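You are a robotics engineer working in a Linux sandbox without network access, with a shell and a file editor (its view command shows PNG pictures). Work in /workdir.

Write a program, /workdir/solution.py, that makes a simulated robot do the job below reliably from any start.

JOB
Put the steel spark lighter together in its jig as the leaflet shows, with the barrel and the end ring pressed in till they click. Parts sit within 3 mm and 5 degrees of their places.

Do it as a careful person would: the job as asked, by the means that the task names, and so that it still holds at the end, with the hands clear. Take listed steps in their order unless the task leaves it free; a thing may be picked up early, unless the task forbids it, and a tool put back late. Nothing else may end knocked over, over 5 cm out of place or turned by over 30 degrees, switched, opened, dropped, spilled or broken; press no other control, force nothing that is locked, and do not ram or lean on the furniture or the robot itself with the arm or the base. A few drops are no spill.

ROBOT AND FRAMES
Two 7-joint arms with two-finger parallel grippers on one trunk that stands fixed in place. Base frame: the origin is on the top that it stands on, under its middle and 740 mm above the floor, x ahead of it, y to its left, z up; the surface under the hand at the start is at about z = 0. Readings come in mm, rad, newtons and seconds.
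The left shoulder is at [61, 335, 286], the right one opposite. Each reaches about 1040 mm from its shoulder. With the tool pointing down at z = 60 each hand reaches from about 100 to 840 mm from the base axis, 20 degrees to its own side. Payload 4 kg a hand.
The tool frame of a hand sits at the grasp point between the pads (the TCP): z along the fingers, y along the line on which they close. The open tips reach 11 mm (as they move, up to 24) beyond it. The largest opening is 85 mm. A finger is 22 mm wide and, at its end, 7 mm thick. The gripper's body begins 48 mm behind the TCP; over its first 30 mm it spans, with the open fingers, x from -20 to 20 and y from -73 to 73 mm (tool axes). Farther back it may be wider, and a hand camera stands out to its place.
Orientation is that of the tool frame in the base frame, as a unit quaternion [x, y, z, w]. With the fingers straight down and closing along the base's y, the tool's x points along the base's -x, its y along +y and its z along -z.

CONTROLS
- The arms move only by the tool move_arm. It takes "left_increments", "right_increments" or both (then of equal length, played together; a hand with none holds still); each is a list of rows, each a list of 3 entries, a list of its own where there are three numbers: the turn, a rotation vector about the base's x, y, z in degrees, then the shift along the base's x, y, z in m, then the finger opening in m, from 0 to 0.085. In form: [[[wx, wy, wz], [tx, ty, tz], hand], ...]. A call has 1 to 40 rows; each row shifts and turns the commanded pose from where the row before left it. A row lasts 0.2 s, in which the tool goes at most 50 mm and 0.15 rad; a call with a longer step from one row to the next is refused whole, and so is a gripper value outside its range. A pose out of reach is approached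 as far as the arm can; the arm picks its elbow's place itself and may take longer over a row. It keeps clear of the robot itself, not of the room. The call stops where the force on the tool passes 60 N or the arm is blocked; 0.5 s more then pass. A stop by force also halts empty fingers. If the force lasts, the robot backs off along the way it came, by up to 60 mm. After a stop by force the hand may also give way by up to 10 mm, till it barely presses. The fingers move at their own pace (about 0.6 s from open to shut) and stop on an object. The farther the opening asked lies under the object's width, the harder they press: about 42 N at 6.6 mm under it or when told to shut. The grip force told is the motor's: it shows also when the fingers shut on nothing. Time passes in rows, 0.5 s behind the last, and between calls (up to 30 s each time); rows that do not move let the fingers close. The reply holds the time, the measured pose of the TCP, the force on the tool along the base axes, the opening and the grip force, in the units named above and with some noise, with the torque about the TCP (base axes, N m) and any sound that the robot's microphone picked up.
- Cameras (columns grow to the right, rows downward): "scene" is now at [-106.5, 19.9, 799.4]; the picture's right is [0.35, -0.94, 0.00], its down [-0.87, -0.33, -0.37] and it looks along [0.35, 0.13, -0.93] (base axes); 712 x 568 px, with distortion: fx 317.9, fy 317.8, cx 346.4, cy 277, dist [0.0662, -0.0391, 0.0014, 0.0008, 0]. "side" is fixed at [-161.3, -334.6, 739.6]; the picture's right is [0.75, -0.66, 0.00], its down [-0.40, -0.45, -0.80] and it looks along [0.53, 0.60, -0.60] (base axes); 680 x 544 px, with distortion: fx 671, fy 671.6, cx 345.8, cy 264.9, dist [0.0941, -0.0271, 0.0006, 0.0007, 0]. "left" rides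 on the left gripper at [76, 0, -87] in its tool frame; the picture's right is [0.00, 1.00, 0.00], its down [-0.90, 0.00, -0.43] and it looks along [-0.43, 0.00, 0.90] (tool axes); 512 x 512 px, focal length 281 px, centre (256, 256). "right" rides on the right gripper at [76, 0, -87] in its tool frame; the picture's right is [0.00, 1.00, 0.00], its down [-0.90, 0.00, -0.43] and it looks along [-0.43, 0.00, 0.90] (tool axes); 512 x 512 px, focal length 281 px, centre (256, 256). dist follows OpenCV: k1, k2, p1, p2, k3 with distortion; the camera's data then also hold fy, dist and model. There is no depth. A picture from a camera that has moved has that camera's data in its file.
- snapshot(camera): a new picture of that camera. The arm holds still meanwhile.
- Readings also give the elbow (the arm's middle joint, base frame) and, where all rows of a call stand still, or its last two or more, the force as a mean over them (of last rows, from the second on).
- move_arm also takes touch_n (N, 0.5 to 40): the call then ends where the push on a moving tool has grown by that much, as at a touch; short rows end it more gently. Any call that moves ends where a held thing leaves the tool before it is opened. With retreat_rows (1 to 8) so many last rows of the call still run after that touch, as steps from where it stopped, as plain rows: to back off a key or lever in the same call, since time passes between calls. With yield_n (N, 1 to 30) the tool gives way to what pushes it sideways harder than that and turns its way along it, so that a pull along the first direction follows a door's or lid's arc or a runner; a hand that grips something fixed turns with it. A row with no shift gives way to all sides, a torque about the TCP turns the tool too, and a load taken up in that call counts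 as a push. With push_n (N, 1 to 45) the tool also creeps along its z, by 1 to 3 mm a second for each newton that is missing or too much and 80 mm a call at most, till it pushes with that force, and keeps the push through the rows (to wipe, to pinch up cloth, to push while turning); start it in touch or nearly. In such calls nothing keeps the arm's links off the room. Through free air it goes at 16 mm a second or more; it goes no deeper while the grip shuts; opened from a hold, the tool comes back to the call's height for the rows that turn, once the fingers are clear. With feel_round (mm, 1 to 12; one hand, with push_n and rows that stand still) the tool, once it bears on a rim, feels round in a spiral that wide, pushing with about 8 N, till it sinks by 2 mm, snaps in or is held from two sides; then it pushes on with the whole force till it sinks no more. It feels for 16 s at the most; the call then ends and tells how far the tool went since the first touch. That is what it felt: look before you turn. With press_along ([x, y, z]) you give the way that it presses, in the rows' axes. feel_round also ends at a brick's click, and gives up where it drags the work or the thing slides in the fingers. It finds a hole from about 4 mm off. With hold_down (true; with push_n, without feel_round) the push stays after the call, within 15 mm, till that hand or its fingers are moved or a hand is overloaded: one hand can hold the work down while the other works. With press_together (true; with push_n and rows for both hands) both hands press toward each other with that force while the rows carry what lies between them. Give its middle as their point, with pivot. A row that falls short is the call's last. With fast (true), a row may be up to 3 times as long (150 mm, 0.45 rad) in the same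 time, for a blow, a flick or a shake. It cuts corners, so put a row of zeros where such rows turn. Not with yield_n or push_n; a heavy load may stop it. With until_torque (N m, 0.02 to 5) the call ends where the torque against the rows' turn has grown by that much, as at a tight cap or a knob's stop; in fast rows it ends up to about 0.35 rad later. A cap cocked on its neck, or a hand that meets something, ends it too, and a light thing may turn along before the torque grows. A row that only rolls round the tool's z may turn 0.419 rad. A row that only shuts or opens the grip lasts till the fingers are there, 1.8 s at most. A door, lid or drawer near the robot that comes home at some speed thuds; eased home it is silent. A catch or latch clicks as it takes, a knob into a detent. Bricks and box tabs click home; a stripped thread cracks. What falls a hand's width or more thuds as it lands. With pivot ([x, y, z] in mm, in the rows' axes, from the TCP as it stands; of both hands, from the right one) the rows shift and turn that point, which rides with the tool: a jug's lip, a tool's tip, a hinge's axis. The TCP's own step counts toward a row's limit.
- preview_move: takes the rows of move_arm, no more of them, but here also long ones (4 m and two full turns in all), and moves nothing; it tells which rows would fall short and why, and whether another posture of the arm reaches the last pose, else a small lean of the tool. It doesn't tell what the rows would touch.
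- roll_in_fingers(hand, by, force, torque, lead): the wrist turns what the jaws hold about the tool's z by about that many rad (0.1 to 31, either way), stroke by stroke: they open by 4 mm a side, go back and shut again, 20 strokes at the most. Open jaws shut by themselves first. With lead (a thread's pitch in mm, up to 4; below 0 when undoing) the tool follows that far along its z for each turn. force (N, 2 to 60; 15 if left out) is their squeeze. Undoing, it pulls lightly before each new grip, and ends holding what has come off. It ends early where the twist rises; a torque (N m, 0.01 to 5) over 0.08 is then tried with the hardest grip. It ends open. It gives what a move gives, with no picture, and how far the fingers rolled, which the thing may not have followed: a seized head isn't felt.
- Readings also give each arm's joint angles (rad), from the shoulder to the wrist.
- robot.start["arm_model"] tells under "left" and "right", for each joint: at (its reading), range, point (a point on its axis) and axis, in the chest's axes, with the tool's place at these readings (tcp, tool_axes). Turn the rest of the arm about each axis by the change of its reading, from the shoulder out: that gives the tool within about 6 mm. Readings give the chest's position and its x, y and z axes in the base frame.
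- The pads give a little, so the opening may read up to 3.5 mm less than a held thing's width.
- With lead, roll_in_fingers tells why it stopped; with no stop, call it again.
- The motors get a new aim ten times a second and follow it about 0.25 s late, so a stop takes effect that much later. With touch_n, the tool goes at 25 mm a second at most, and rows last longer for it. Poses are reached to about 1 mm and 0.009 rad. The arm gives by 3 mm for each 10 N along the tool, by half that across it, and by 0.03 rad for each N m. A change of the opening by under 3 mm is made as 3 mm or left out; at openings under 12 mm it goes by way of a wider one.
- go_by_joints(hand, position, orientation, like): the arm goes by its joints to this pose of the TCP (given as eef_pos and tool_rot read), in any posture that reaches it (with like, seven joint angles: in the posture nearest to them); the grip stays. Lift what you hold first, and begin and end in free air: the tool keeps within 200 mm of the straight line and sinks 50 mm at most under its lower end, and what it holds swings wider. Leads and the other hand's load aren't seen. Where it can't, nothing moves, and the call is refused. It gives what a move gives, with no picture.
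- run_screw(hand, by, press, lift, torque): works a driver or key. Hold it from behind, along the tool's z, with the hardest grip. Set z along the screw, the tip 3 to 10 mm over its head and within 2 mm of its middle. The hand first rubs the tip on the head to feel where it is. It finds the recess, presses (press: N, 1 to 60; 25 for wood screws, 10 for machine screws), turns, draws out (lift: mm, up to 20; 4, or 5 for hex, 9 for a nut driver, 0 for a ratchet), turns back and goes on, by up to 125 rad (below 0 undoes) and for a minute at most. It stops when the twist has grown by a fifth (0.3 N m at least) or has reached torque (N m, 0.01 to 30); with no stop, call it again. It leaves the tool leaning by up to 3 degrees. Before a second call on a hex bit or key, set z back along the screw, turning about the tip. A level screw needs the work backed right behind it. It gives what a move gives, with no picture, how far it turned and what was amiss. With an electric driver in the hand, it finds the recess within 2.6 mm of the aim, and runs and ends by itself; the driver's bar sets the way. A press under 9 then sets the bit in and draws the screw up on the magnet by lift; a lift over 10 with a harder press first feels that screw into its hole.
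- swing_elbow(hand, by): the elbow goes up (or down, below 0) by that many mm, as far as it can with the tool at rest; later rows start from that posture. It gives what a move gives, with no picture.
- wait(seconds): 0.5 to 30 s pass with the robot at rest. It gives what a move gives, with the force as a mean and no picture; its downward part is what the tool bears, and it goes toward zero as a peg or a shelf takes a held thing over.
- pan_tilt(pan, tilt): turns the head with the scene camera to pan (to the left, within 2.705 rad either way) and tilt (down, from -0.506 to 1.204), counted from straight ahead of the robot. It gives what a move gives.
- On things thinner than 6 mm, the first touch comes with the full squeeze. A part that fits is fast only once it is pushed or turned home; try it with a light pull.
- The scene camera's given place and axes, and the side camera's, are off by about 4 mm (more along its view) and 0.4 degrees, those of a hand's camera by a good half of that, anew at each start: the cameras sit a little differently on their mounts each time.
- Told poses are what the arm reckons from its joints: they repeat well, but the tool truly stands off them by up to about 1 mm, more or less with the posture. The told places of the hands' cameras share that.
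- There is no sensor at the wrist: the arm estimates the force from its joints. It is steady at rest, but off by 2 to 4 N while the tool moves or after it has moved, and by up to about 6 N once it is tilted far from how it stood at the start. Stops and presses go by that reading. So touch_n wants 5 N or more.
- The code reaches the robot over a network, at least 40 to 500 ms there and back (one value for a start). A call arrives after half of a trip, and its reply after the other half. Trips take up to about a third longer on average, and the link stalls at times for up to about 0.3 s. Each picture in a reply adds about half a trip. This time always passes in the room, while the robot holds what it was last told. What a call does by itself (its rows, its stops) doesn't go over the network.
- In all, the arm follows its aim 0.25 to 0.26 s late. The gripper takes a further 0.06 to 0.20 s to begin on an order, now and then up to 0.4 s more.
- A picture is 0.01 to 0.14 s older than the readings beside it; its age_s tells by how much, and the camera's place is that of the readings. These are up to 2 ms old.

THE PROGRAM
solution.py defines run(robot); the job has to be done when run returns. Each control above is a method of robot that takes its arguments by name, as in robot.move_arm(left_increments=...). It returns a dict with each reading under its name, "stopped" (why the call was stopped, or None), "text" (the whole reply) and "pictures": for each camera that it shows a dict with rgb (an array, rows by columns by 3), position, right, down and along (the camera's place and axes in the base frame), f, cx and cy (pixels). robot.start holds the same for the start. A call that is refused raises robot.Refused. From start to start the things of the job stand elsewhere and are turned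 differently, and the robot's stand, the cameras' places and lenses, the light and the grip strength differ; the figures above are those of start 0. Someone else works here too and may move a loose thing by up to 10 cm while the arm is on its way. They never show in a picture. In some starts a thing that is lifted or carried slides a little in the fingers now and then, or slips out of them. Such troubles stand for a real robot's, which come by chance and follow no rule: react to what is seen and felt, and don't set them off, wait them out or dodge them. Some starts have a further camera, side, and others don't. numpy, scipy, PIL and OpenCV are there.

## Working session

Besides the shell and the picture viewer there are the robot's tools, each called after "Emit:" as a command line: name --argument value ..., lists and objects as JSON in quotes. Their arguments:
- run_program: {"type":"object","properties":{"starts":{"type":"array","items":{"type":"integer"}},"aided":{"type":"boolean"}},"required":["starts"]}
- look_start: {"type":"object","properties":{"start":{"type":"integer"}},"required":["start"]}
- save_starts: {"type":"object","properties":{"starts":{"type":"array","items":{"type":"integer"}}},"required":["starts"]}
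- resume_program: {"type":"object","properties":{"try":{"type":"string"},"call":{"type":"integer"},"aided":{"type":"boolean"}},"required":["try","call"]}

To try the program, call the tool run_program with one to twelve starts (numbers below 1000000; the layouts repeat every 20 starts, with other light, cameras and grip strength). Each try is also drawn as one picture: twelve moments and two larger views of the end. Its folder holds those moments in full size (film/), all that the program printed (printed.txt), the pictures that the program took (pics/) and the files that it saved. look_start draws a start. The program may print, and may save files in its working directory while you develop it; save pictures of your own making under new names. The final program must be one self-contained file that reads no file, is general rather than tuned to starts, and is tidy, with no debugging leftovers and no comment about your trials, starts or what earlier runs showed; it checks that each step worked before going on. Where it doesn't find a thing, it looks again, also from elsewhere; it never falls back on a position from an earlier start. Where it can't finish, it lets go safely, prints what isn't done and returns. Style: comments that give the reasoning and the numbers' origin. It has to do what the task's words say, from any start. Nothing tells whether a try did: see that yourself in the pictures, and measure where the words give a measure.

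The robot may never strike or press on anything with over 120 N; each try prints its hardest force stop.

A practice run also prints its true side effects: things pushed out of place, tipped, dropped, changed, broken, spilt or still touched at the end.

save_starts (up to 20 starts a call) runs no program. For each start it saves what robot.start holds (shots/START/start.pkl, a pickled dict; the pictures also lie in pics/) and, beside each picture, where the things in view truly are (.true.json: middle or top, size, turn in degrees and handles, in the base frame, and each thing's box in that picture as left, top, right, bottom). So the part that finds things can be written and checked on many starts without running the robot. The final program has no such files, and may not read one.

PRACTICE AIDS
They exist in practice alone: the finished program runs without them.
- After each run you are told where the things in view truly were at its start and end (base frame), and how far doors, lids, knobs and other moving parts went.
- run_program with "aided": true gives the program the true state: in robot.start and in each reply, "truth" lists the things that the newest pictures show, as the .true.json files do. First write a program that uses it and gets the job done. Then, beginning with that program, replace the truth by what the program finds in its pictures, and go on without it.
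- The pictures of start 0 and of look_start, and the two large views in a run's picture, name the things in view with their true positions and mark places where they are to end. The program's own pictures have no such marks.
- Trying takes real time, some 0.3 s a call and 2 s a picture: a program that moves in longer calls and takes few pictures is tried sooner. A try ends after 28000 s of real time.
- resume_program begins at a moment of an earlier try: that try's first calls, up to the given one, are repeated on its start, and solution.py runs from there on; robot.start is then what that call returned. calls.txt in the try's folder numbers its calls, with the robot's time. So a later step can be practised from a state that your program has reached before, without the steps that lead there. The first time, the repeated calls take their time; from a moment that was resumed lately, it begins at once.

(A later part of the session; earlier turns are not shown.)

```bash
cd /workdir; cat src/30_fit.py src/35_find.py
```

```text
# --------------------------------------------------------------------------
# Pictures, and fitting bodies to their edges
# --------------------------------------------------------------------------

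def ramp(values, zero, one):
    return np.clip((values - zero) / (one - zero), 0, 1)


def colour_classes(rgb, tint):
    """How blue, red, yellow, grey and black each pixel is, from 0 to 1, and the board's tint.

    Ratios of the channels don't change in shade. With the board's blue set to a
    warmth of -0.48, wood reads +0.5 and steel, black and white about 0; red has
    a greenness under -0.2, yellow over 0.12, and all else about 0. `tint` is the
    board's warmth and greenness in an earlier picture of this camera. Without
    it, the board has to show: it is then known as the coldest thing in sight.
    """
    r, g, b = np.moveaxis(np.log(cv2.GaussianBlur(rgb, (0, 0), 0.8) + 6), 2, 0)
    warmth, green, lit = r - b, g - (r + b) / 2, g > min(np.log(60), np.median(g) - 0.2)
    board = lit & (warmth < 0.2 + (tint[0] if tint else np.percentile(warmth[lit], 1)))
    if board.sum() > 1000 or not tint:
        tint = np.median(warmth[board]), np.median(green[board])
    warmth, green = warmth - tint[0] - 0.48, green - tint[1] + 0.02
    red, yellow = ramp(green, -0.12, -0.24), ramp(green, 0.08, 0.16)
    plain = 1 - np.maximum(red, yellow)
    grey = ramp(np.abs(warmth + 0.02), 0.33, 0.23) * plain
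    # Black takes on the tint of what lies round it, but has under half its
    # brightness; where it shines it is grey.
    brightness = cv2.GaussianBlur(rgb.max(2), (0, 0), 0.8)
    relative = brightness / (cv2.medianBlur(np.uint8(brightness), 71) + 1.0)
    return {"blue": ramp(warmth, -0.28, -0.38) * plain, "red": red, "yellow": yellow, "grey": grey,
            "black": np.maximum(ramp(relative, 0.58, 0.45) * plain, grey)}, tint


class View:
    """A picture with its camera's pose. `screens` are the bodies that may hide things."""

    def __init__(self, picture, mount=None, screens=(), tint=None):
        self.f, self.centre = picture["f"], np.array([picture["cx"], picture["cy"]]) - 0.5
        self.rgb = picture["rgb"].astype(np.float32)
        if "dist" in picture:
            lens = np.array([[self.f, 0, self.centre[0]], [0, self.f, self.centre[1]], [0, 0, 1]])
            self.rgb = cv2.undistort(self.rgb, lens, np.array(picture["dist"], float))
        axes = np.column_stack([picture[k] for k in ("right", "down", "along")])
        self.told = frame(Rotation.from_matrix(axes).as_matrix(), picture["position"])
        self.T = self.told if mount is None else self.told @ mount
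        self.screens = list(screens)
        self.colours, self.tint = colour_classes(self.rgb, tint)
        # Light smoothing takes out the grain; slopes are taken relative to the
        # brightness, so that an edge counts alike in light and in shade.
        smooth = cv2.GaussianBlur(self.rgb, (0, 0), 0.6)
        self.slopes = [cv2.Scharr(smooth, -1, dx, 1 - dx) / 32 for dx in (1, 0)]
        self.level = cv2.GaussianBlur(self.rgb.mean(2), (0, 0), 2.5) + 25

    @property
    def eye(self):
        return self.T[:3, 3]

    def project(self, points):
        local = apply(inv(self.T), points)
        return self.centre + self.f * local[..., :2] / np.maximum(local[..., 2:], 1)

    def ray(self, pixels):
        flat = (np.asarray(pixels, float) - self.centre) / self.f
        return unit(np.concatenate([flat, np.ones_like(flat[..., :1])], -1) @ self.T[:3, :3].T)

    def miss(self, pixel, point):
        """By how much the pixel's ray misses the point."""
        return np.linalg.norm(np.cross(point - self.eye, self.ray(pixel)))

    def on_level(self, pixels, z):
        """Where the pixels' rays meet the height z."""
        ray = self.ray(pixels)
        return self.eye + ray * (z - self.eye[2]) / np.minimum(ray[..., 2:], -0.05)

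    def scale(self, point):
        """Pixels to a millimetre at that point."""
        return self.f / max(apply(inv(self.T), point)[2], 1)

    def cover(self, bodies):
        """A mask of the pixels that the bodies cover, each solid taken as convex."""
        mask = np.zeros(self.rgb.shape[:2], np.uint8)
        for body in bodies:
            for solid in body.solids:
                points = apply(body.T, solid.corners)
                points = points[(points - self.eye) @ self.T[:3, 2] > 20]
                if len(points) > 2:
                    cv2.fillConvexPoly(mask, cv2.convexHull(np.int32(self.project(points) * 8)), 1, shift=3)
        return mask

    def sees(self, points, bodies):
        """Which points lie in the picture with none of the bodies in front of them."""
        pixels = self.project(points)
        seen = np.all((pixels > 4) & (pixels < np.array(self.rgb.shape[1::-1]) - 5), 1)
        # Steps of 1 mm near the point catch the thinnest wall, the barrel's 1.5 mm.
        steps = np.r_[0.7:30:1.0, 30:170:2.5, 170:np.linalg.norm(self.eye - points.mean(0)) - 60:4]
        towards = unit(self.eye - points)
        for body in bodies:
            size = np.linalg.norm(body.high - body.low) / 2
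            live = seen & (np.linalg.norm(np.cross(body.middle - points, towards), axis=1) < size)
            if live.any():
                away = np.linalg.norm(body.middle - points[live], axis=1)
                near = steps[(steps > away.min() - size) & (steps < away.max() + size)]
                trail = points[live, None] + near[:, None] * towards[live, None]
                blocked = body.distance(trail.reshape(-1, 3), 0) < -0.12
                seen[live] = ~blocked.reshape(live.sum(), len(near)).any(1)
        return seen


def sample(image, pixels):
    pixels = pixels.astype(np.float32)
    return cv2.remap(image, pixels[..., 0], pixels[..., 1], cv2.INTER_CUBIC, borderMode=cv2.BORDER_REPLICATE)


class Trace:
    """A body's visible edge points in one view, with the picture's edges across each of them."""

    def __init__(self, view, body, others, width):
        self.view, self.body = view, body
        # A point every 2 pixels or so; big bodies get a few hundred in all.
        step = max(2 / view.scale(body.middle), np.linalg.norm(body.high - body.low) / 120)
        eye = apply(inv(body.T), view.eye)
        curves = [c for s in body.solids for c in s.edges(eye, step)]
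        points = apply(body.T, np.vstack([c[0] for c in curves]))
        tangents = np.vstack([c[1] for c in curves]) @ body.T[:3, :3].T
        seen = view.sees(points, [body] + others + view.screens)
        self.points, tangents = points[seen], tangents[seen]
        self.count = len(self.points)
        if not self.count:
            return
        self.pixels = view.project(self.points)
        along = unit(view.project(self.points + 0.1 * tangents) - self.pixels)
        self.normals = np.c_[-along[:, 1], along[:, 0]]
        # How far each pixel moves across its edge for a millimetre along x, y, z.
        self.gain = np.stack([((view.project(self.points + 0.1 * e) - self.pixels) * self.normals).sum(1) * 10
                              for e in np.eye(3)], 1)
        offsets = np.arange(-width - 1, width + 1.1, 0.5)
        grid = self.pixels[:, None] + offsets[:, None] * self.normals[:, None]
        gx, gy = (sample(g, grid) for g in view.slopes)
        across = ((gx * self.normals[:, :1, None] + gy * self.normals[:, 1:, None]) ** 2).sum(2)
        height = np.sqrt(across)
        a, b, c = height[:, :-2], height[:, 1:-1], height[:, 2:]
        self.offsets = offsets[1:-1] + 0.25 * (a - c) / np.minimum(a - 2 * b + c, -1e-6)
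        # Grain gives a relative slope of about 0.02 a pixel; 0.07 counts as half an edge.
        # An edge that runs across the model's counts for nothing.
        relative = b / sample(view.level, grid[:, 1:-1])
        aligned = (across / ((gx ** 2 + gy ** 2).sum(2) + 1e-6))[:, 1:-1]
        self.strength = ((b > a) & (b >= c)) * relative ** 2 / (relative ** 2 + 0.07 ** 2) * aligned ** 3
        best = np.argsort(-self.strength, 1)[:, :int(3 + width / 2)]
        self.strength = np.take_along_axis(self.strength, best, 1)
        self.offsets = np.take_along_axis(self.offsets, best, 1).clip(-99, 99)

    def match(self, moved, sigma):
        """Weights of the picture's edges, for points that have moved by `moved` pixels."""
        return self.strength * np.exp(-0.5 * ((self.offsets - moved[..., None]) / sigma) ** 2)

    def support(self, sigma=0.8):
        """The share of the points that lie on an edge of the picture."""
        return float(self.match(np.zeros(self.count), sigma).max(1).mean()) if self.count else 0.0

    def rows(self, pivot):
        """Pixel motion for a shift (mm) and a turn (rad) about the pivot."""
        return np.c_[self.gain, np.cross(self.points - pivot, self.gain)]


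def looseness(mm, degrees, axes=None):
    """The weight matrix of a prior, from its spreads along and about three axes."""
    weights = np.diag(1 / np.r_[np.broadcast_to(mm, 3), np.radians(np.broadcast_to(degrees, 3))] ** 2)
    both = np.kron(np.eye(2), np.eye(3) if axes is None else axes[:3, :3])
    return both @ weights @ both.T


def nudge(step, pivot):
    return shift(step[:3]) @ about(pivot, frame(Rotation.from_rotvec(step[3:]).as_matrix()))


def fit(views, free, cameras=(), fixed=(), width=5):
    """Move bodies, and cameras, till the bodies' edges lie on those of the pictures.

    free:    (body, prior) pairs; the prior ties the body to the pose it came with.
    cameras: (views, prior) pairs; the views share one error of the camera's
             mount, and the prior is in the camera's axes.
    Edges are sought within `width` pixels. Returns each free body's support.
    """
    bodies = [body for body, _ in free]
    priors = [prior for _, prior in list(free) + list(cameras)]
    prior = np.zeros((6 * len(priors),) * 2)
    for i, block in enumerate(priors):
        prior[6 * i:6 * i + 6, 6 * i:6 * i + 6] = block
    total = np.zeros(len(prior))
    for reach in (width, max(width / 2, 2.5), 2, None):
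        traces = [Trace(v, b, [o for o in bodies + list(fixed) if o is not b], reach or 2)
                  for v in views for b in bodies]
        traces = [t for t in traces if t.count]
        if reach is None or not traces:
            break
        jacobians = []
        for t in traces:
            J = np.zeros((t.count, len(total)))
            i = bodies.index(t.body)
            J[:, 6 * i:6 * i + 6] = t.rows(t.body.middle)
            for i, (group, _) in enumerate(cameras, len(bodies)):
                if t.view in group:
                    J[:, 6 * i:6 * i + 6] = -t.rows(t.view.eye) @ np.kron(np.eye(2), t.view.T[:3, :3])
            jacobians.append(J)
        step = np.zeros(len(total))
        # Edges are matched softly, first from afar and then ever more closely.
        for sigma in np.geomspace(reach / 2, max(reach / 6, 0.5), 10):
            lhs, rhs = prior.copy(), -prior @ total
            for t, J in zip(traces, jacobians):
                weights = t.match(J @ step, sigma)
                mass = weights.sum(1) + 1e-9
                # Neighbouring points err alike, so each counts for a third.
                trust = mass / (mass + 0.25) / (3 * sigma ** 2)
                lhs += J.T @ (J * trust[:, None])
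                rhs += J.T @ (trust * (weights * t.offsets).sum(1) / mass)
            step = np.linalg.solve(lhs, rhs)
        total += step
        for i, body in enumerate(bodies):
            body.T = nudge(step[6 * i:6 * i + 6], body.middle) @ body.T
        for i, (group, _) in enumerate(cameras, len(bodies)):
            for view in group:
                view.T = view.T @ nudge(step[6 * i:6 * i + 6], np.zeros(3))
    return [sum(t.support() * t.count for t in traces if t.body is b)
            / max(sum(t.count for t in traces if t.body is b), 1) for b in bodies]


# --------------------------------------------------------------------------
# Finding things in pictures
# --------------------------------------------------------------------------

# Both ends of these look and fit alike.
REVERSIBLE = ("crystal", "slug")
# These stand in the rack, at these places on the board.
RACKED = {"barrel": (62.5, 98, 11), "electrode": (62.5, 158, 11)}
# Edge support plus colour fill: the right thing scores from 0.75 (in glare) to 1.7,
# but up to 1.35 even in a wrong attitude.
FOUND, LIKELY, SURE = 0.7, 1.1, 1.4


def square(size):
    return np.ones((size, size), np.uint8)


def spread(view, mask, z):
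    """The mask's biggest patch, laid on the height z."""
    contours = cv2.findContours(mask, cv2.RETR_EXTERNAL, cv2.CHAIN_APPROX_SIMPLE)[0]
    if not contours:
        return np.zeros((0, 2), np.float32)
    return view.on_level(max(contours, key=cv2.contourArea)[:, 0], z)[:, :2].astype(np.float32)


def find_board(views):
    """The board, from the outline of its blue top; None if too little of it shows."""
    masks = [cv2.morphologyEx(np.uint8(v.colours["blue"] > 0.5), cv2.MORPH_OPEN, square(3)) for v in views]
    points = np.vstack([spread(v, cv2.morphologyEx(m, cv2.MORPH_CLOSE, square(9)), 11) for v, m in zip(views, masks)])
    if len(points) < 4:
        return None
    (x, y), (a, b), degrees = cv2.minAreaRect(points)
    if abs(min(a, b) - 240) > 40 or abs(max(a, b) - 560) > 100:
        return None
    return SHAPES["board"].at(shift(x, y, 0) @ turn(Z, wrap(degrees + 90 * (a > b), 180)))


def find_leaflet(views, board):
    """The leaflet, from the long edge on which its pale sheet stands behind the board."""
    points = []
    for view in views:
        pixels = np.stack(np.meshgrid(*map(np.arange, view.rgb.shape[1::-1])), -1)
        x, y, _ = np.moveaxis(apply(inv(board.T), view.on_level(pixels, 0)), 2, 0)
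        mask = np.uint8((view.colours["grey"] > 0.5) & (x > 115) & (np.abs(y) < 500))
        # Opening by 15 pixels (25 mm) takes off any part that leans on the sheet.
        points.append(spread(view, cv2.morphologyEx(mask, cv2.MORPH_OPEN, square(15)), 0))
    points = np.vstack(points)
    if len(points) < 4:
        return None
    hull = cv2.approxPolyDP(cv2.convexHull(points), 9, True)[:, 0]
    edges = [(a, b) for a, b in zip(hull, np.roll(hull, -1, 0)) if abs(np.linalg.norm(b - a) - 420) < 40]
    if not edges:
        return None
    a, b = min(edges, key=lambda e: (e[0] + e[1]) @ board.T[:2, 0])
    return SHAPES["leaflet"].at(shift(*(a + b) / 2, 0) @ turn(Z, wrap(heading(b - a) + 90, 180)))


def ground(world, point, without=None):
    """The height of what a part at that place would rest on."""
    tops = [0.0]
    for body in (world[name] for name in ("board", "jig") if name in world and name != without):
        x, y, _ = apply(inv(body.T), point)
        tops += [body.foot[2] + s.high[2] for s in body.solids if s.distance(np.array([[x, y, s.high[2] - 0.1]]), 1) < 0]
    return max(tops)


def painted(body):
    """The coloured solids of a body, as a body."""
    return Body(body.name, [s for s in body.solids if s.colour], body.T)


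def attitudes(name, upright):
    """The ways in which the part may stand, or else lie or lean, so close that its ends move by 8 mm."""
    shape = SHAPES[name]
    step = min(30, np.degrees(8 / np.linalg.norm(shape.corners - painted(shape).middle, axis=1).max()))
    spins = np.arange(0, 180, step) if name == "grip" else [0]
    if upright:
        return [turn(Z, s) for s in spins]
    # Besides lying flat, parts lean on the board's edge or the leaflet by about 35 or 70 degrees.
    tilts = {"grip": (90,), "jig": (), "barrel": (90,), "electrode": (90,)}.get(name, (35, 70, 90, 110, 145))
    result = [turn(Z, h) @ turn(X, t) for t in tilts if t <= 90 or name not in REVERSIBLE for h in np.arange(0, 360, step)]
    if name == "grip":
        result += [turn(Z, h) @ turn(X, 30) @ turn(Z, s) for h in range(0, 360, 45) for s in range(0, 180, 20)]
    if name in ("grip", "ring"):
        result += [turn(Z, s) @ turn(X, 180) for s in spins]
    return result


def colour_map(view, name, others):
    """Where the picture has the part's colour, leaving out what the other things explain."""
    colour = painted(SHAPES[name]).solids[0].colour
    known = [b for b in others + view.screens if b.name not in ("table", "board", "wall")]
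    if colour == "red":
        known = [b for b in known if b.name in ("grip", "plunger")]
    else:
        # The rack and the holder have dark holes, and look yellow in strong light.
        known += [Body("board", b.solids[1:], b.T) for b in others if b.name == "board" and name not in RACKED]
    return view.colours[colour] * (1 - cv2.dilate(view.cover(known), square(3)))


def likeness(views, maps, body, others, sigma=0.8):
    """Edge support, plus how well the colour fills the body's outline and stops there."""
    scores, weights = [0], [1e-9]
    for view, colours in zip(views, maps):
        trace = Trace(view, body, others, max(2, 2 * sigma))
        inside = view.cover([painted(body)])
        if trace.count < 12 or not inside.any():
            continue
        around = cv2.dilate(inside, square(9)) - cv2.dilate(inside, square(3))
        fill = cv2.mean(colours, inside)[0] - cv2.mean(colours, around)[0]
        scores.append(trace.support(sigma) + fill)
        weights.append(trace.count)
    return float(np.average(scores, weights=weights))


def resting(body):
    """The prior of a part at rest: standing, it can only shift and spin."""
    if min(body.tilt, 180 - body.tilt) < 4:
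        return looseness((4, 4, 0.7), (1, 1, 15) if body.name in RACKED else (0.3, 0.3, 15))
    return looseness((4, 4, 2), 12)


def track(views, body, world, prior=None):
    """The body fitted afresh from where it was, with its score."""
    body, others = body.at(body.T), [b for b in world.values() if b.name != body.name]
    fit(views, [(body, resting(body) if prior is None else prior)], fixed=others)
    if prior is None and 4 < body.tilt < 176:
        # Depth is what the pictures tell least well, but the part has to rest on something.
        gap = min(b.distance(body.corners, 5).min() for b in others if b.name in ("table", "board", "jig"))
        body.T = shift(0, 0, -gap) @ body.T
        fit(views, [(body, looseness((2, 2, 0.3), 2))], fixed=others, width=3)
    return likeness(views, [colour_map(v, body.name, others) for v in views], body, others), body


def rehold(views, held, T, others, prior):
    """The part in the hand at T, fitted from the likeliest ways in which it may have slid or swung between the pads."""
    def rough(body):
        return sum(Trace(view, body, others, 4).support(2) for view in views)

    # The pads bear about 15 mm beyond the TCP.
    moves = [shift(x, 0, z) @ about(15 * Z, turn(Y, degrees))
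             for x, z, degrees in itertools.product((-5, 0, 5), (-10, -5, 0, 5), range(-16, 17, 4))]
    bodies = [held.at(held.T)] + sorted((held.at(T @ move @ inv(T) @ held.T) for move in moves), key=rough)[-3:]
    # A part that has moved has to show clearly better than one that hasn't.
    scores = [fit(views, [(body, prior)], fixed=others, width=6 if i else 4)[0] - 0.05 * bool(i) for i, body in enumerate(bodies)]
    return bodies[np.argmax(scores)]


def patches(view, colours, shape, world):
    """The middle pixels of the colour's patches that lie on the table and could be the shape."""
    size = np.prod(np.sort(shape.high - shape.low)[1:])
    # Opening takes off the grey line, up to 4 pixels wide, where blue and wood meet.
    width = 5 if shape.solids[0].colour in ("grey", "black") else 3
    mask = cv2.morphologyEx(np.uint8(colours > 0.5), cv2.MORPH_CLOSE, square(width))
    _, _, stats, centres = cv2.connectedComponentsWithStats(cv2.morphologyEx(mask, cv2.MORPH_OPEN, square(width)))
    for area, pixel in zip(stats[1:, cv2.CC_STAT_AREA], centres[1:]):
        place = view.on_level(pixel, 20)
        on_table = place[0] > 60 and abs(place[1] - world["board"].foot[1]) < 520
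        if on_table and 0.1 < area / view.scale(place) ** 2 / size < 3:
            yield pixel


def laid(shape, T, view, pixel, world):
    """The shape in that attitude on the pixel's line of sight, as far along it as the ground allows."""
    anchor, corners = painted(shape.at(T)).middle, shape.at(T).corners
    lowest = corners[corners[:, 2] < corners[:, 2].min() + 0.3].mean(0)
    for level in {ground(world, view.on_level(pixel, z + anchor[2] - lowest[2]) + lowest - anchor, shape.name) for z in (0, 11)}:
        body = shape.at(shift(view.on_level(pixel, level + anchor[2] - lowest[2]) - anchor) @ T)
        if world["leaflet"].distance(body.corners, 0).min() > -6:
            yield body


def search(views, name, world, near=None, avoid=()):
    """The best (score, body) for the part, on any patch of its colour that is by `near` and not by the points `avoid`."""
    shape, others = SHAPES[name], [b for b in world.values() if b.name != name]
    maps = [colour_map(v, name, others) for v in views]
    spots = [(v, pixel) for v, colours in zip(views, maps) for pixel in patches(v, colours, painted(shape), world)
             if (near is None or v.miss(pixel, near) < 45) and all(v.miss(pixel, point) > 25 for point in avoid)]
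    best = (0, None)
    for upright in (True, False):
        guesses = [(likeness(views, maps, body, others, 2), i, body) for i, spot in enumerate(spots)
                   for T in attitudes(name, upright) for body in laid(shape, T, *spot, world)]
        guesses.sort(key=lambda g: -g[0])
        for _, _, body in guesses[:3 if upright else 6]:
            score, body = track(views, body, world)
            # A leaning pose has more freedom to fit, so it has to be clearly better.
            if score > best[0] + (0.1 if best[1] and not upright and best[1].tilt < 4 else 0):
                best = (score, body)
        if best[0] > (LIKELY if near is None else SURE):
            break
        spots = [spots[i] for i in list(dict.fromkeys(g[1] for g in guesses))[:3]]
    return best
```

```bash
cd /workdir; cat src/40_arms.py
```

```text
# --------------------------------------------------------------------------
# Arms: reach, routes and moves
# --------------------------------------------------------------------------

class Setback(Exception):
    """A step didn't work out; the message says what was seen or felt."""


class NoWay(Setback):
    """No free route was found, so nothing has moved."""


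class Slip(Setback):
    """The held part has left the fingers."""


# Link lengths from the robot's arm model; a link is at most 50 mm in radius.
UPPER_ARM, FOREARM, WRIST, LINK_RADIUS = 421, 314, 309.5, 50
# The least gap (mm) kept from each thing: about twice the error of its place.
MARGINS = {"table": 1, "board": 1, "leaflet": 2.5, "wall": 5, "robot": 15, "hand": 15, "link": 15}
PART_MARGIN = 1.2
# Routes keep this much more, and stay above the tallest loose part (the plunger
# on the board, 64 mm), in case someone has put it elsewhere.
ROUTE_ROOM, ROUTE_FLOOR = 12, 75
# A shelf hangs over the table, with brackets down to 710 mm. With the TCP under this
# height the wrist stays below them; the elbow can't reach that high so far ahead.
CEILING = 350
# A route's ends are lifted, or an empty hand is drawn back along its fingers: (up, back).
# Its middle may bow out: upward, away from the robot or toward it.
ENDS = [(up, 0) for up in (0, 20, 45, 75, 110, 150, 200, 260)] + [(0, 80), (0, 150), (60, 150)]
BOWS = ((0, 0, 0), (0, 0, 70), (90, 0, 0), (-70, 0, 0), (90, 0, 70))
# The joint angles at home with the elbow upright; the two arms count them mirrored.
HOME_JOINTS = np.radians([4, 5, 45, 97, -4, 79, 41]).tolist()


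def cheapest(options):
    """The options whose first entry, their cost, is finite, in order."""
    return sorted((o for o in options if o[0] < np.inf), key=lambda o: o[0])


def eased(A, B, spin, mm, bow=(0, 0, 0), stretch=(0, 1)):
    """Poses from A to B that start and end slowly, with steps of at most mm and 8 degrees.

    The tool's axis swings the short way while the tool spins about it by `spin`.
    The way's middle lies off the straight line by `bow`; `stretch` picks a part of the way.
    """
    tilt = Rotation.from_matrix(swing(A[:3, 2], B[:3, 2])[:3, :3]).as_rotvec()
    line, arch = (B - A)[:3, 3], 4 * np.array(bow)
    length = max(np.linalg.norm(line + arch), np.linalg.norm(line - arch))
    rows = max(length / mm, np.hypot(np.degrees(np.linalg.norm(tilt)), spin) / 8) * (stretch[1] - stretch[0])
    n = int(np.ceil(rows)) + 2
    speeds = np.r_[0.35, 0.7, np.ones(max(n - 3, 0)), 0.7, 0.35] if rows > 1 else np.ones(1)
    return [frame(Rotation.from_rotvec(s * tilt).as_matrix() @ A[:3, :3], A[:3, 3] + s * line + s * (1 - s) * arch)
            @ turn(Z, s * spin) for s in np.interp(np.cumsum(speeds), (0, speeds.sum()), stretch)]


def clearances(poses, points, obstacles, reach):
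    """For each pose, what the points have left over the obstacles' margins, `reach` at the most."""
    points = np.vstack([apply(T, points) for T in poses])
    least = np.full(len(points), float(reach))
    for body in obstacles:
        margin = MARGINS.get(body.name, PART_MARGIN)
        least = np.minimum(least, body.distance(points, reach + margin) - margin)
    return least.reshape(len(poses), -1).min(1)


class Arm:
    """One arm. `readings` and `world` (bodies by name) are shared with the other one."""

    def __init__(self, robot, side, readings, world):
        self.robot, self.side, self.readings, self.world = robot, side, readings, world
        self.sign = 1 if side == "left" else -1
        self.shoulder = np.array([60.0, 330 * self.sign, 286])
        # Out to the side, where the hand is clear of the board and of the other arm's work.
        self.home = shift(340, 530 * self.sign, 310) @ turn(Z, 180) @ DOWN
        self.other = None
        self.opening = 85          # the opening last asked for
        self.load = None           # the held part, in the tool frame
        self.handle = None         # where the pads bear on it
        self.mount = np.eye(4)     # from the camera's told pose to its true one
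        self.tint = None           # the board's colour in its first picture
        self.aim = self.T          # the pose last asked for

    def read(self, what):
        return np.array(self.readings[f"{self.side}_{what}"], float)

    @property
    def T(self):
        return frame(Rotation.from_quat(self.read("tool_rot")).as_matrix(), self.read("eef_pos"))

    @property
    def gap(self):
        return int(np.clip(np.round(self.read("finger_gap")), 0, 85))

    @property
    def held(self):
        """The held part in the base frame."""
        return self.load.at(self.T @ self.load.T)

    @property
    def width(self):
        return self.handle.width

    def holds(self):
        """Whether the gap is about the part's width."""
        return -self.handle.give < self.read("finger_gap") - self.width < 2.5

    def check_hold(self):
        if self.load and not self.holds():
            raise Slip(f"the {self.load.name} slipped out of the fingers")

    def posture(self, T):
        """Elbow, wrist and the last joint's roll (degrees) with the elbow held high."""
        wrist = apply(T, (0, 0, -WRIST))
        span, line = np.linalg.norm(wrist - self.shoulder), unit(wrist - self.shoulder)
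        along = np.clip((span ** 2 + UPPER_ARM ** 2 - FOREARM ** 2) / (2 * span), -UPPER_ARM, UPPER_ARM)
        elbow = self.shoulder + along * line + np.sqrt(UPPER_ARM ** 2 - along ** 2) * unit(Z - line[2] * line)
        hinge = np.cross(wrist - elbow, T[:3, 2]) @ T[:3, :3]
        return elbow, wrist, float(np.degrees(np.arctan2(-hinge[0], -hinge[1])))

    def strain(self, T):
        """0 in an easy posture, rising to 1 a little short of the joints' ends."""
        elbow, wrist, roll = self.posture(T)
        span, bend = np.linalg.norm(wrist - self.shoulder), angle(wrist - elbow, T[:3, 2])
        twist = angle(np.cross(elbow - self.shoulder, wrist - elbow), np.cross(wrist - elbow, T[:3, 2]))
        # The joints allow spans of 262 to 722 mm, a bend of 117 and a roll of 175
        # degrees; with the wrist nearly straight, its joints would whip round.
        # The roll bars no route, since a route's spin always leads away from its ends.
        return max(0, (span - 640) / 65, (330 - span) / 50, (bend - 98) / 12, (45 - bend) / 20,
                   (twist - 70) / 40, min((abs(roll) - 125) / 38, 1.05))

    def effort(self, *poses):
        """The cost of working at these poses; infinite if one of them is out of reach."""
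        strain = max(self.strain(T) for T in poses)
        _, wrist, roll = self.posture(poses[0])
        # With the wrist near the shoulder, or beside the mast, a small move swings the elbow far round.
        cramped = max(0, 420 - np.linalg.norm(wrist - self.shoulder)) / 50 + max(0, 180 - wrist[0]) / 60
        return np.inf if strain > 1 else 2 * strain ** 2 + abs(roll) / 300 + cramped

    def bodies(self, T=None):
        """The arm as an obstacle for the other one: as it stands, or at the pose T."""
        elbow, T, gap = (self.read("elbow"), self.T, self.gap) if T is None else (self.posture(T)[0], T, 85)
        joints = [self.shoulder, elbow, apply(T, (0, 0, -WRIST))]
        links = [Body("link", [rod(LINK_RADIUS, (-30, np.linalg.norm(b - a) + 30))], shift(a) @ swing(Z, b - a))
                 for a, b in zip(joints, joints[1:])]
        return links + [hand_shape(gap).at(T)]

    def obstacles(self, without=None, other_at=None):
        return [b for b in self.world.values() if b.name != without] + self.other.bodies(other_at)

    def points(self, gap, load=None):
        return hand_points(gap) if load is None else np.vstack([hand_points(gap), load.skin(6)])

    def room(self, poses, gap, obstacles, load=None):
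        """What the arm has left over the margins at the tightest of the poses."""
        joints = [self.posture(T)[:2] for T in poses]
        bones = np.vstack([np.vstack([np.linspace(self.shoulder, e, 9)[4:], np.linspace(e, w, 9)]) for e, w in joints])
        tall = [b for b in obstacles if b.name in MARGINS]
        least = clearances([np.eye(4)], bones, tall, LINK_RADIUS + ROUTE_ROOM)[0] - LINK_RADIUS
        return least if least < 0 else min(least, clearances(poses, self.points(gap, load), obstacles, ROUTE_ROOM).min())

    def note(self, reply):
        """Take in a reply. False if its call ended early."""
        self.readings.update(reply)
        self.readings["sounds"] += [line for line in reply["text"].splitlines() if line.startswith("heard")]
        return not reply["stopped"] and "out of reach" not in reply["text"]

    def play(self, poses, rest=0, **options):
        """Run the poses as rows. False if the call ended early."""
        poses = [self.aim] + list(poses)
        poses += poses[-1:] * rest
        rows = [[np.degrees(turn_vector(A, B)).tolist(), ((B - A)[:3, 3] / 1000).tolist(), self.opening / 1000]
                for A, B in zip(poses, poses[1:])]
        whole = all(self.note(self.robot.move_arm(**{self.side + "_increments": rows[i:i + 40]}, **options))
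                    for i in range(0, len(rows), 40))
        # Friction makes the tool hunt round its aim by about 0.4 mm and 0.2 degrees.
        # That is averaged out; a bigger miss means that the robot has changed the aim.
        miss = np.r_[(self.T - poses[-1])[:3, 3], turn_vector(poses[-1], self.T)]
        hunting = np.repeat([np.linalg.norm(miss[:3]) < 1.6, np.linalg.norm(miss[3:]) < 0.015], 3)
        self.aim = nudge(miss * np.where(hunting, 0.25, 1), poses[-1][:3, 3]) @ poses[-1]
        self.check_hold()
        return whole

    def slide(self, goal, mm=15, **options):
        """Go straight to a pose nearby, in rows of that length."""
        left = inv(swing(self.aim[:3, 2], goal[:3, 2]) @ self.aim) @ goal
        return self.play(eased(self.aim, goal, heading(left[:3, 0]), mm), **options)

    def rise(self, height, mm=15):
        return self.slide(shift(0, 0, height) @ self.aim, mm)

    def set_fingers(self, opening):
        self.opening = opening
        self.play([], rest=3)

    def settle(self, goal, point, within):
        """Come down the last 2 mm anew, a few times at most, till `point` (tool frame) is that near sideways."""
        for _ in range(3):
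            if np.linalg.norm((apply(goal, point) - apply(self.T, point))[:2]) < within:
                break
            self.play([shift(0, 0, z) @ goal for z in (2, 2, 1.3, 0.6, 0)], touch_n=6)

    def spin_to(self, goal):
        """The spin about the tool's axis that leads to the goal and keeps the last joint between its ends."""
        roll, joint = self.posture(self.aim)[2], self.sign * np.degrees(self.read("joint angles")[6])
        swung = frame((swing(self.aim[:3, 2], goal[:3, 2]) @ self.aim)[:3, :3], goal[:3, 3])
        return self.posture(goal)[2] - (joint + wrap(roll - joint) + wrap(self.posture(swung)[2] - roll))

    def route(self, goal):
        """The stages of the shortest free way: straight out, across (bowed if need be) and straight in."""
        spin, obstacles = self.spin_to(goal), self.obstacles()
        # Empty fingers change their gap on the way.
        gaps = {self.gap} if self.load else {self.gap, self.opening}
        local, mm = self.points(min(gaps), self.load), 25 if self.load else 45

        def spare(poses):
            if any(T[2, 3] > CEILING or apply(T, local)[:, 2].min() < ROUTE_FLOOR or self.strain(T) > 1.3 for T in poses):
                return -np.inf
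            return min(self.room(poses, gap, obstacles, self.load) for gap in gaps)

        def ends(end, gap, least):
            for up, back in ENDS:
                T = shift(0, 0, up) @ end @ shift(0, 0, -back)
                if not (back and self.load) and (room := spare([T])) >= 0:
                    if self.room(eased(T, end, 0, 12), gap, obstacles, self.load) >= least:
                        yield up + 2 * back, T, room

        # A hand that starts within a margin may leave it, but mustn't go deeper.
        starts = ends(self.aim, self.gap, min(0, self.room([self.aim], self.gap, obstacles, self.load) - 1))
        goals = ends(goal, self.gap if self.load else self.opening, 0)
        ways = [(a + b + 4 * np.linalg.norm(bow), min(room_a, room_b), A, B, bow)
                for (a, A, room_a), (b, B, room_b), bow in itertools.product(starts, goals, BOWS)]
        best, way = -1, None
        for _, most, A, B, bow in cheapest(ways):
            # A longer way has to gain a millimetre.
            if most >= best + 1 and (room := spare(eased(A, B, spin, 15, bow))) >= best + 1:
                best, way = min(room, most), (A, B, bow)
        if not way:
            raise NoWay(f"the {self.side} hand has no free way")
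        A, B, bow = way
        # The elbow sinks sideways by about half the tool's turn, so a stage turns by 60 degrees at the most.
        cuts = np.linspace(0, 1, 2 + int(np.hypot(spin, angle(A[:3, 2], B[:3, 2])) / 60))
        stages = [eased(A, B, spin, mm, bow, stretch) for stretch in zip(cuts, cuts[1:])]
        stages[0] = eased(self.aim, A, 0, mm) + stages[0]
        stages[-1] += eased(B, goal, 0, mm)
        return stages

    def wound(self):
        """Whether the elbow has gone round behind the shoulder, so that reaching ahead may run the first joint into its end.

        That is put right only with an empty hand, since it swings a held part about.
        """
        first, second = np.degrees(self.read("joint angles")[:2])
        return second < -5 and abs(first) > 60 and not self.load

    def follow(self, stage):
        """Run a stage of a route, and raise the elbow again. False if the tool fell short."""
        arrived = self.play(stage)
        if self.readings["stopped"]:
            raise Setback(f"on its way the arm was {self.readings['stopped']}")
        sag = self.posture(self.T)[0][2] - self.read("elbow")[2]
        if sag > 15:
            self.note(self.robot.swing_elbow(hand=self.side, by=float(min(sag, 400))))
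        return arrived and np.linalg.norm((self.T - stage[-1])[:3, 3]) < 8

    def travel(self, goal):
        """Go to the pose by a free route; if the tool falls short, plan once more from there."""
        if self.wound() and goal is not self.home:
            self.park()
        if not any(all(map(self.follow, self.route(goal))) for _ in range(2)):
            raise Setback(f"the {self.side} hand fell short of its aim")

    def park(self):
        """Go home, and unwind the shoulder there, in free air. If there is no way, the other arm makes room first."""
        if np.linalg.norm((self.T - self.home)[:3, 3]) > 10:
            try:
                self.travel(self.home)
            except NoWay:
                self.other.travel(self.other.home)
                self.travel(self.home)
        if self.wound():
            # If that is refused, nothing has moved, and most places are still in reach.
            with contextlib.suppress(self.robot.Refused):
                self.note(self.robot.go_by_joints(hand=self.side, position=self.home[:3, 3].tolist(), like=HOME_JOINTS,
                                                  orientation=Rotation.from_matrix(self.home[:3, :3]).as_quat().tolist()))
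            self.aim = self.T

    def look(self):
        self.note(self.robot.snapshot(camera=self.side))
        fingers = Body("hand", hand_shape(self.gap).solids[:9], self.T)
        view = View(self.readings["pictures"][self.side], self.mount, [fingers] + self.other.bodies(), self.tint)
        self.tint = self.tint or view.tint
        return view


def stance(target, distance, azimuth, elevation, pitch=0, aside=0):
    """The tool pose whose camera sees the target from that way, with the tool pitched toward it."""
    T = turn(Z, azimuth + 180) @ DOWN @ turn(Y, -pitch)
    eye = target + apply(turn(Z, azimuth) @ turn(Y, -elevation), (distance, aside, 0))
    return shift(eye) @ T @ shift(-LENS)
```

```bash
cd /workdir; cat src/50_grasp.py
```

```text
# --------------------------------------------------------------------------
# Choosing viewpoints, grasps and places to put a part
# --------------------------------------------------------------------------

# Where the pads may bear: the ends of the line of contact (across, up), the width there, how much
# of the line they should cover, the ways in which they may close, and how much less the gap may read.
Handle = collections.namedtuple("Handle", "start end width cover spins give", defaults=[3.5])
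ROUND = range(0, 360, 15)
HANDLES = {
    # The grip is taken by its hub, between the wings, or else by the wing tips.
    "grip": [Handle((0, 23.7), (0, 0), 24, 11.5, (0, 180, 15, 195, -15, 165)),
             Handle((-5, 15), (5, 15), 64, 8, (90, 270, 80, 100, 260, 280))],
    "barrel": [Handle((0, 142), (0, 80), 19, 16.5, ROUND)],
    "electrode": [Handle((0, 86), (0, 76), 14, 5.5, ROUND)],
    "crystal": [Handle((0, 18), (0, 0), 14, 8.5, ROUND)],
    "slug": [Handle((0, 14), (0, 0), 14, 6.5, ROUND)],
    "plunger": [Handle((0, 50), (0, 15), 11, 12.5, ROUND)],
    "ring": [Handle((0, 12), (0, 0), 25, 8.5, ROUND)],
}
# The tool's angles to the part's axis that are tried.
PITCHES = [sign * p for p in (10, 20, 35, 45, 55, 65, 80, 90, 100, 110, 135, 150) for sign in (1, -1)] + [0]
# Farther from upright than this, the hand's body comes too near the table; over the jig it may lie level.
MOST_LEAN, LEVEL = 56, 95
# The fingers come down this much wider than the part; the narrower way is for tight spots.
SLACKS = (16, 9)
# A part waits this far above its hole, or the fingertips above a part, while pictures are taken.
HOVER = 20

Grasp = collections.namedtuple("Grasp", "cost arm T load handle opening")


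def in_sight(eye, point, bodies, spare):
    """Whether the line of sight passes all the bodies with that much to spare."""
    line = spaced(point + unit(eye - point) * 2 * spare, eye, 3)
    return all(b.distance(line, spare).min() >= spare for b in bodies)


def easiest(arm, poses, gap, obstacles):
    """Of these poses, the free one that takes the least effort and the least turning."""
    for _, T in cheapest((arm.effort(T) + np.linalg.norm(turn_vector(arm.T, T)), T) for T in poses):
        if arm.room([T], gap, obstacles) >= 0:
            return T
    raise Setback(f"the {arm.side} hand can't get over the jig")


def close_views(arms, body):
    """An arm and two poses, 90 mm apart for depth, from which it sees the part from near by."""
    aim = body.middle if body.tilt > 10 else body.top - min(20, body.high[2] / 2) * Z
    options = []
    for arm, azimuth, distance, pitch in itertools.product(arms, range(0, 360, 20), (190, 240, 300), (0, 20, -20)):
        poses = [stance(aim, distance, azimuth, 62 - pitch / 2, pitch, aside) for aside in (-45, 45)]
        options.append((arm.effort(*poses) + distance / 80 + abs(pitch) / 40, arm, poses))
    for _, arm, poses in cheapest(options):
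        screens = [b for b in arm.world.values() if b.name not in (body.name, "table", "board")]
        if (all(in_sight(apply(T, LENS), aim, screens, 6) for T in poses)
                and arm.room(poses, 85, arm.obstacles(other_at=arm.other.home)) >= ROUTE_ROOM - 1):
            return arm, poses
    raise Setback(f"no hand can get a close look at the {body.name}")


def is_long(load):
    return load is not None and load.high[2] > 50


def blindness(load, T, direction):
    """The cost of watching a hand at the pose T from that direction.

    Seen along the line on which the pads close, a finger hides a short part;
    but only from there does it show how a long one has swung between them.
    """
    along = abs(direction @ T[:3, 1])
    return 15 * max(0, 0.8 - along) ** 2 if is_long(load) else along ** 2


def side_views(watcher, aim, worker_poses):
    """Poses, the best first, from which the idle hand sees the other one's work from the side."""
    worker = watcher.other
    hands = [hand_shape(worker.gap).at(T) for T in worker_poses]
    obstacles = watcher.obstacles(other_at=worker_poses[-1]) + hands
    # A long part is lined up while the hand is still high, at the last of the poses.
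    screens = hands[-1:] if is_long(worker.load) else hands
    screens = screens + [b for b in watcher.world.values() if np.linalg.norm((b.middle - aim)[:2]) > 15]
    options = []
    for azimuth, distance, (elevation, pitch) in itertools.product(
            range(0, 360, 15), (210, 250, 290), ((15, 45), (20, 35), (25, 25), (35, 15))):
        T = stance(aim, distance, azimuth, elevation, pitch)
        blind = blindness(worker.load, worker_poses[0], unit(apply(T, LENS) - aim))
        options.append((watcher.effort(T) + distance / 80 + elevation / 30 + blind, T))
    for _, T in cheapest(options):
        if in_sight(apply(T, LENS), aim, screens, 2) and watcher.room([T], 85, obstacles) >= ROUTE_ROOM - 1:
            yield T


@functools.lru_cache(None)
def placements(handle, pitch):
    """(cost, part's pose in the tool frame) for the ways to lay the handle between the pads."""
    start, end = (np.array([x, 0, z]) for x, z in (handle.start, handle.end))
    tip, result = fingertip(handle.width), []
    for x in np.arange(-15, 16, 3):
        most = 3
        for depth in np.arange(-7.5, 21):
            held = shift(x, 0, tip - depth) @ inv(DOWN @ turn(Y, pitch)) @ shift(-start)
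            line = apply(held, spaced(start, end, 0.5))
            # The last few millimetres of a pad, at its end or its sides, hold less and less.
            hold = ramp(tip - line[:, 2], 0, 4) * ramp(np.abs(line[:, 0]), 11, 8.5)
            contact = min(hold.sum() / 2, handle.cover)
            # Going deeper is worth it only while the pads get more of the part.
            if contact > most + 0.2:
                most = contact
                result.append((3 * (1 - contact / handle.cover) + abs(hold @ line[:, 0] / hold.sum()) / 10, held))
    return cheapest(result)


def free_spots(world, name):
    """The five places on the board that suit best for setting the part down."""
    board, size = world["board"], np.linalg.norm(SHAPES[name].high - SHAPES[name].low) / 2
    spots = apply(board.T, list(itertools.product((-70, -35, 0, 35), range(-200, 201, 50), [11])))
    things = [b for b in world.values() if b.name not in (name, "table", "board")] + [Body("board", board.solids[1:], board.T)]
    room = np.min([b.distance(spots + 5 * Z, size + 45) for b in things], 0)
    # Both arms work at ease round (330, 0).
    order = np.argsort(np.linalg.norm((spots - (330, 0, 0)) * (1, 0.4, 0), axis=1) / 8 - room)
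    return [spots[i] for i in order[:5] if room[i] > size + 5]


def lying(load):
    """The attitudes in which the held part lies with the pads at its sides."""
    # A ring that is upside down can't be turned a full quarter; it tips over the last 10 degrees by itself.
    tilt = 100 if load.name == "ring" else 90
    return [turn(load.T[1, :3] * (1, 1, 0), sign * tilt) for sign in (1, -1)]


def standing(load):
    return [np.eye(4)]


def rests(load, spots, way):
    """Poses of the held part on those spots, in the attitudes `way(load)`."""
    for spot, T, spin in itertools.product(spots, way(load), range(0, 360, 30)):
        body = load.at(turn(Z, spin) @ T)
        yield shift(spot - (*body.middle[:2], body.corners[:, 2].min())) @ body.T


def ways_to_move(body):
    """(handles, their frames, way to rest) for setting the part down elsewhere, the better ways first."""
    # The grip comes to lie flat only when it is held by its wings. The long parts would topple if they stood.
    yield HANDLES[body.name][-1:], frames(body), lying
    if body.name not in RACKED:
        yield HANDLES[body.name], frames(body), standing
    # A part that has rolled against an edge leaves no room for a finger behind it. It is pinched from
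    # wherever there is room, by its ends or corner to corner, and may then turn to a narrower hold.
    level = shift(body.middle) @ turn(Z, heading(body.axis))
    skin, pinches = apply(inv(level), body.skin(2)), []
    for spin in range(0, 180, 15):
        x, y, _ = apply(turn(Z, -spin), skin).T
        width = int(np.ceil(2 * np.abs(y[np.abs(x) < 11]).max()))
        if width < 80:
            pinches.append(Handle((-6, 0), (6, 0), width, 10, (spin, spin + 180), 6.5))
    yield pinches, [level], lambda load: [body.T]


def frames(body):
    """The part's pose, and the pose end for end if that makes no difference."""
    return [body.T, body.T @ about((0, 0, body.high[2] / 2), turn(X, 180))][:1 + (body.name in REVERSIBLE)]


def put_poses(arm, load, seats, lift):
    """(cost, tool pose) for the seats that the arm reaches, also from `lift` mm above, the best first."""
    poses = [seat @ inv(load.T) for seat in seats]
    return cheapest((arm.effort(T, shift(0, 0, lift) @ T) + angle(T[:3, 2], -Z) / 45, T)
                    for T in poses if angle(T[:3, 2], -Z) < (LEVEL if T[2, 3] > 90 else MOST_LEAN))


def free_puts(arm, load, width, seats, lift):
    """Those of them at which the arm is clear of all else; the fingertips' last 5 mm are checked apart."""
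    obstacles = arm.obstacles(load.name, arm.other.home)
    for cost, T in put_poses(arm, load, seats, lift):
        if arm.room([shift(0, 0, z) @ T for z in (5, lift)], min(width + SLACKS[0], 85), obstacles) >= 0:
            yield cost, T


def hover_height(body, T, opening):
    """How far above T the fingertips are well over the part."""
    return HOVER + max(0, body.corners[:, 2].max() - apply(T, finger_points(opening))[:, 2].min())


def choose_grasp(arms, body, handles, poses, seats, lift, tried):
    """The cheapest grasp with which an arm can both take the part and put it on one of `seats(load)`.

    The handles are given in the frames `poses`. The first of the arms is preferred,
    and so is a grasp unlike those `tried` before. None if there is no such grasp.
    """
    options = []
    for P, handle, pitch in itertools.product(poses, handles, PITCHES):
        # A round part's x is counted from its steepest way up, so that the pads can close level.
        zero = heading(P[2, :3]) if handle.spins is ROUND and body.tilt > 4 else 0
        for spin in handle.spins:
            T = P @ turn(Z, zero + spin) @ inv(placements(handle, pitch)[0][1])
            lean, skew = angle(T[:3, 2], -Z), abs(angle(T[:3, 1], Z) - 90)
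            if lean < MOST_LEAN and skew < 22:
                aslant = 0 if handle.spins is ROUND else abs(np.sin(np.radians(2 * spin)))
                cost = (lean + abs(pitch) + 2 * skew) / 30 + aslant + handle.width / 40
                for i, arm in enumerate(arms):
                    repeats = sum(g.arm is arm and np.linalg.norm(turn_vector(g.T, T)) < 0.6 for g in tried)
                    total = cost + arm.effort(T, shift(0, 0, 40) @ T) + 0.3 * i + 0.4 * repeats
                    options.append((total, arm, P @ turn(Z, zero + spin), handle, pitch))
    best, puts = Grasp(np.inf, *[None] * 5), {}
    for cost, arm, P, handle, pitch in cheapest(options):
        if cost >= best.cost:
            break
        obstacles = arm.obstacles(body.name, arm.other.home)
        spun = inv(P) @ body.T if handle.spins is not ROUND else np.eye(4)
        key = (arm.side, handle, pitch, round(heading(spun[:3, 0])))
        if key not in puts:
            puts[key] = deliverable(arm, body, handle, pitch, spun, seats, lift)
        if not puts[key]:
            continue
        for slack in SLACKS:
            opening = min(handle.width + slack, 85)
            tools = [P @ inv(held) for _, held in puts[key]]
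            spare = np.minimum(*(clearances(tools, finger_points(gap), obstacles, 3) for gap in (handle.width, opening)))
            totals = [cost + extra + (3 - s) / 5 + (SLACKS[0] - slack) / 15 if s >= 0 else np.inf
                      for (extra, _), s in zip(puts[key], spare)]
            i = int(np.argmin(totals))
            if totals[i] < best.cost:
                way = [shift(0, 0, z) @ tools[i] for z in np.linspace(0, hover_height(body, tools[i], opening), 5)]
                if arm.room(way, opening, obstacles + [body]) >= 0:
                    best = Grasp(totals[i], arm, tools[i], body.at(puts[key][i][1] @ spun), handle, opening)
    return best if best.arm else None


def deliverable(arm, body, handle, pitch, spun, seats, lift):
    """Those placements, with their cost, that let the arm bring the part to one of the seats."""
    options = placements(handle, pitch)
    load = body.at(options[0][1] @ spun)
    reachable = put_poses(arm, load, seats(load), lift)
    if not reachable:
        return []
    # How near the fingertips come to the seat is the same from all sides.
    seat = reachable[0][1] @ options[0][1]
    near = [b for b in arm.world.values() if b.name in ("table", "board", "jig", *HANDLES) and b.name != body.name
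            and (b.name in MARGINS or np.linalg.norm((b.foot - seat[:3, 3])[:2]) < 10)]
    spare = clearances([seat @ inv(held) for _, held in options], finger_points(handle.width), near, 1)
    options = [o for o, s in zip(options, spare) if s >= 0.2]
    if not options:
        return []
    load = body.at(options[0][1] @ spun)
    for cost, _ in free_puts(arm, load, handle.width, seats(load), lift):
        return [(extra + cost, held) for extra, held in options]
    return []
```

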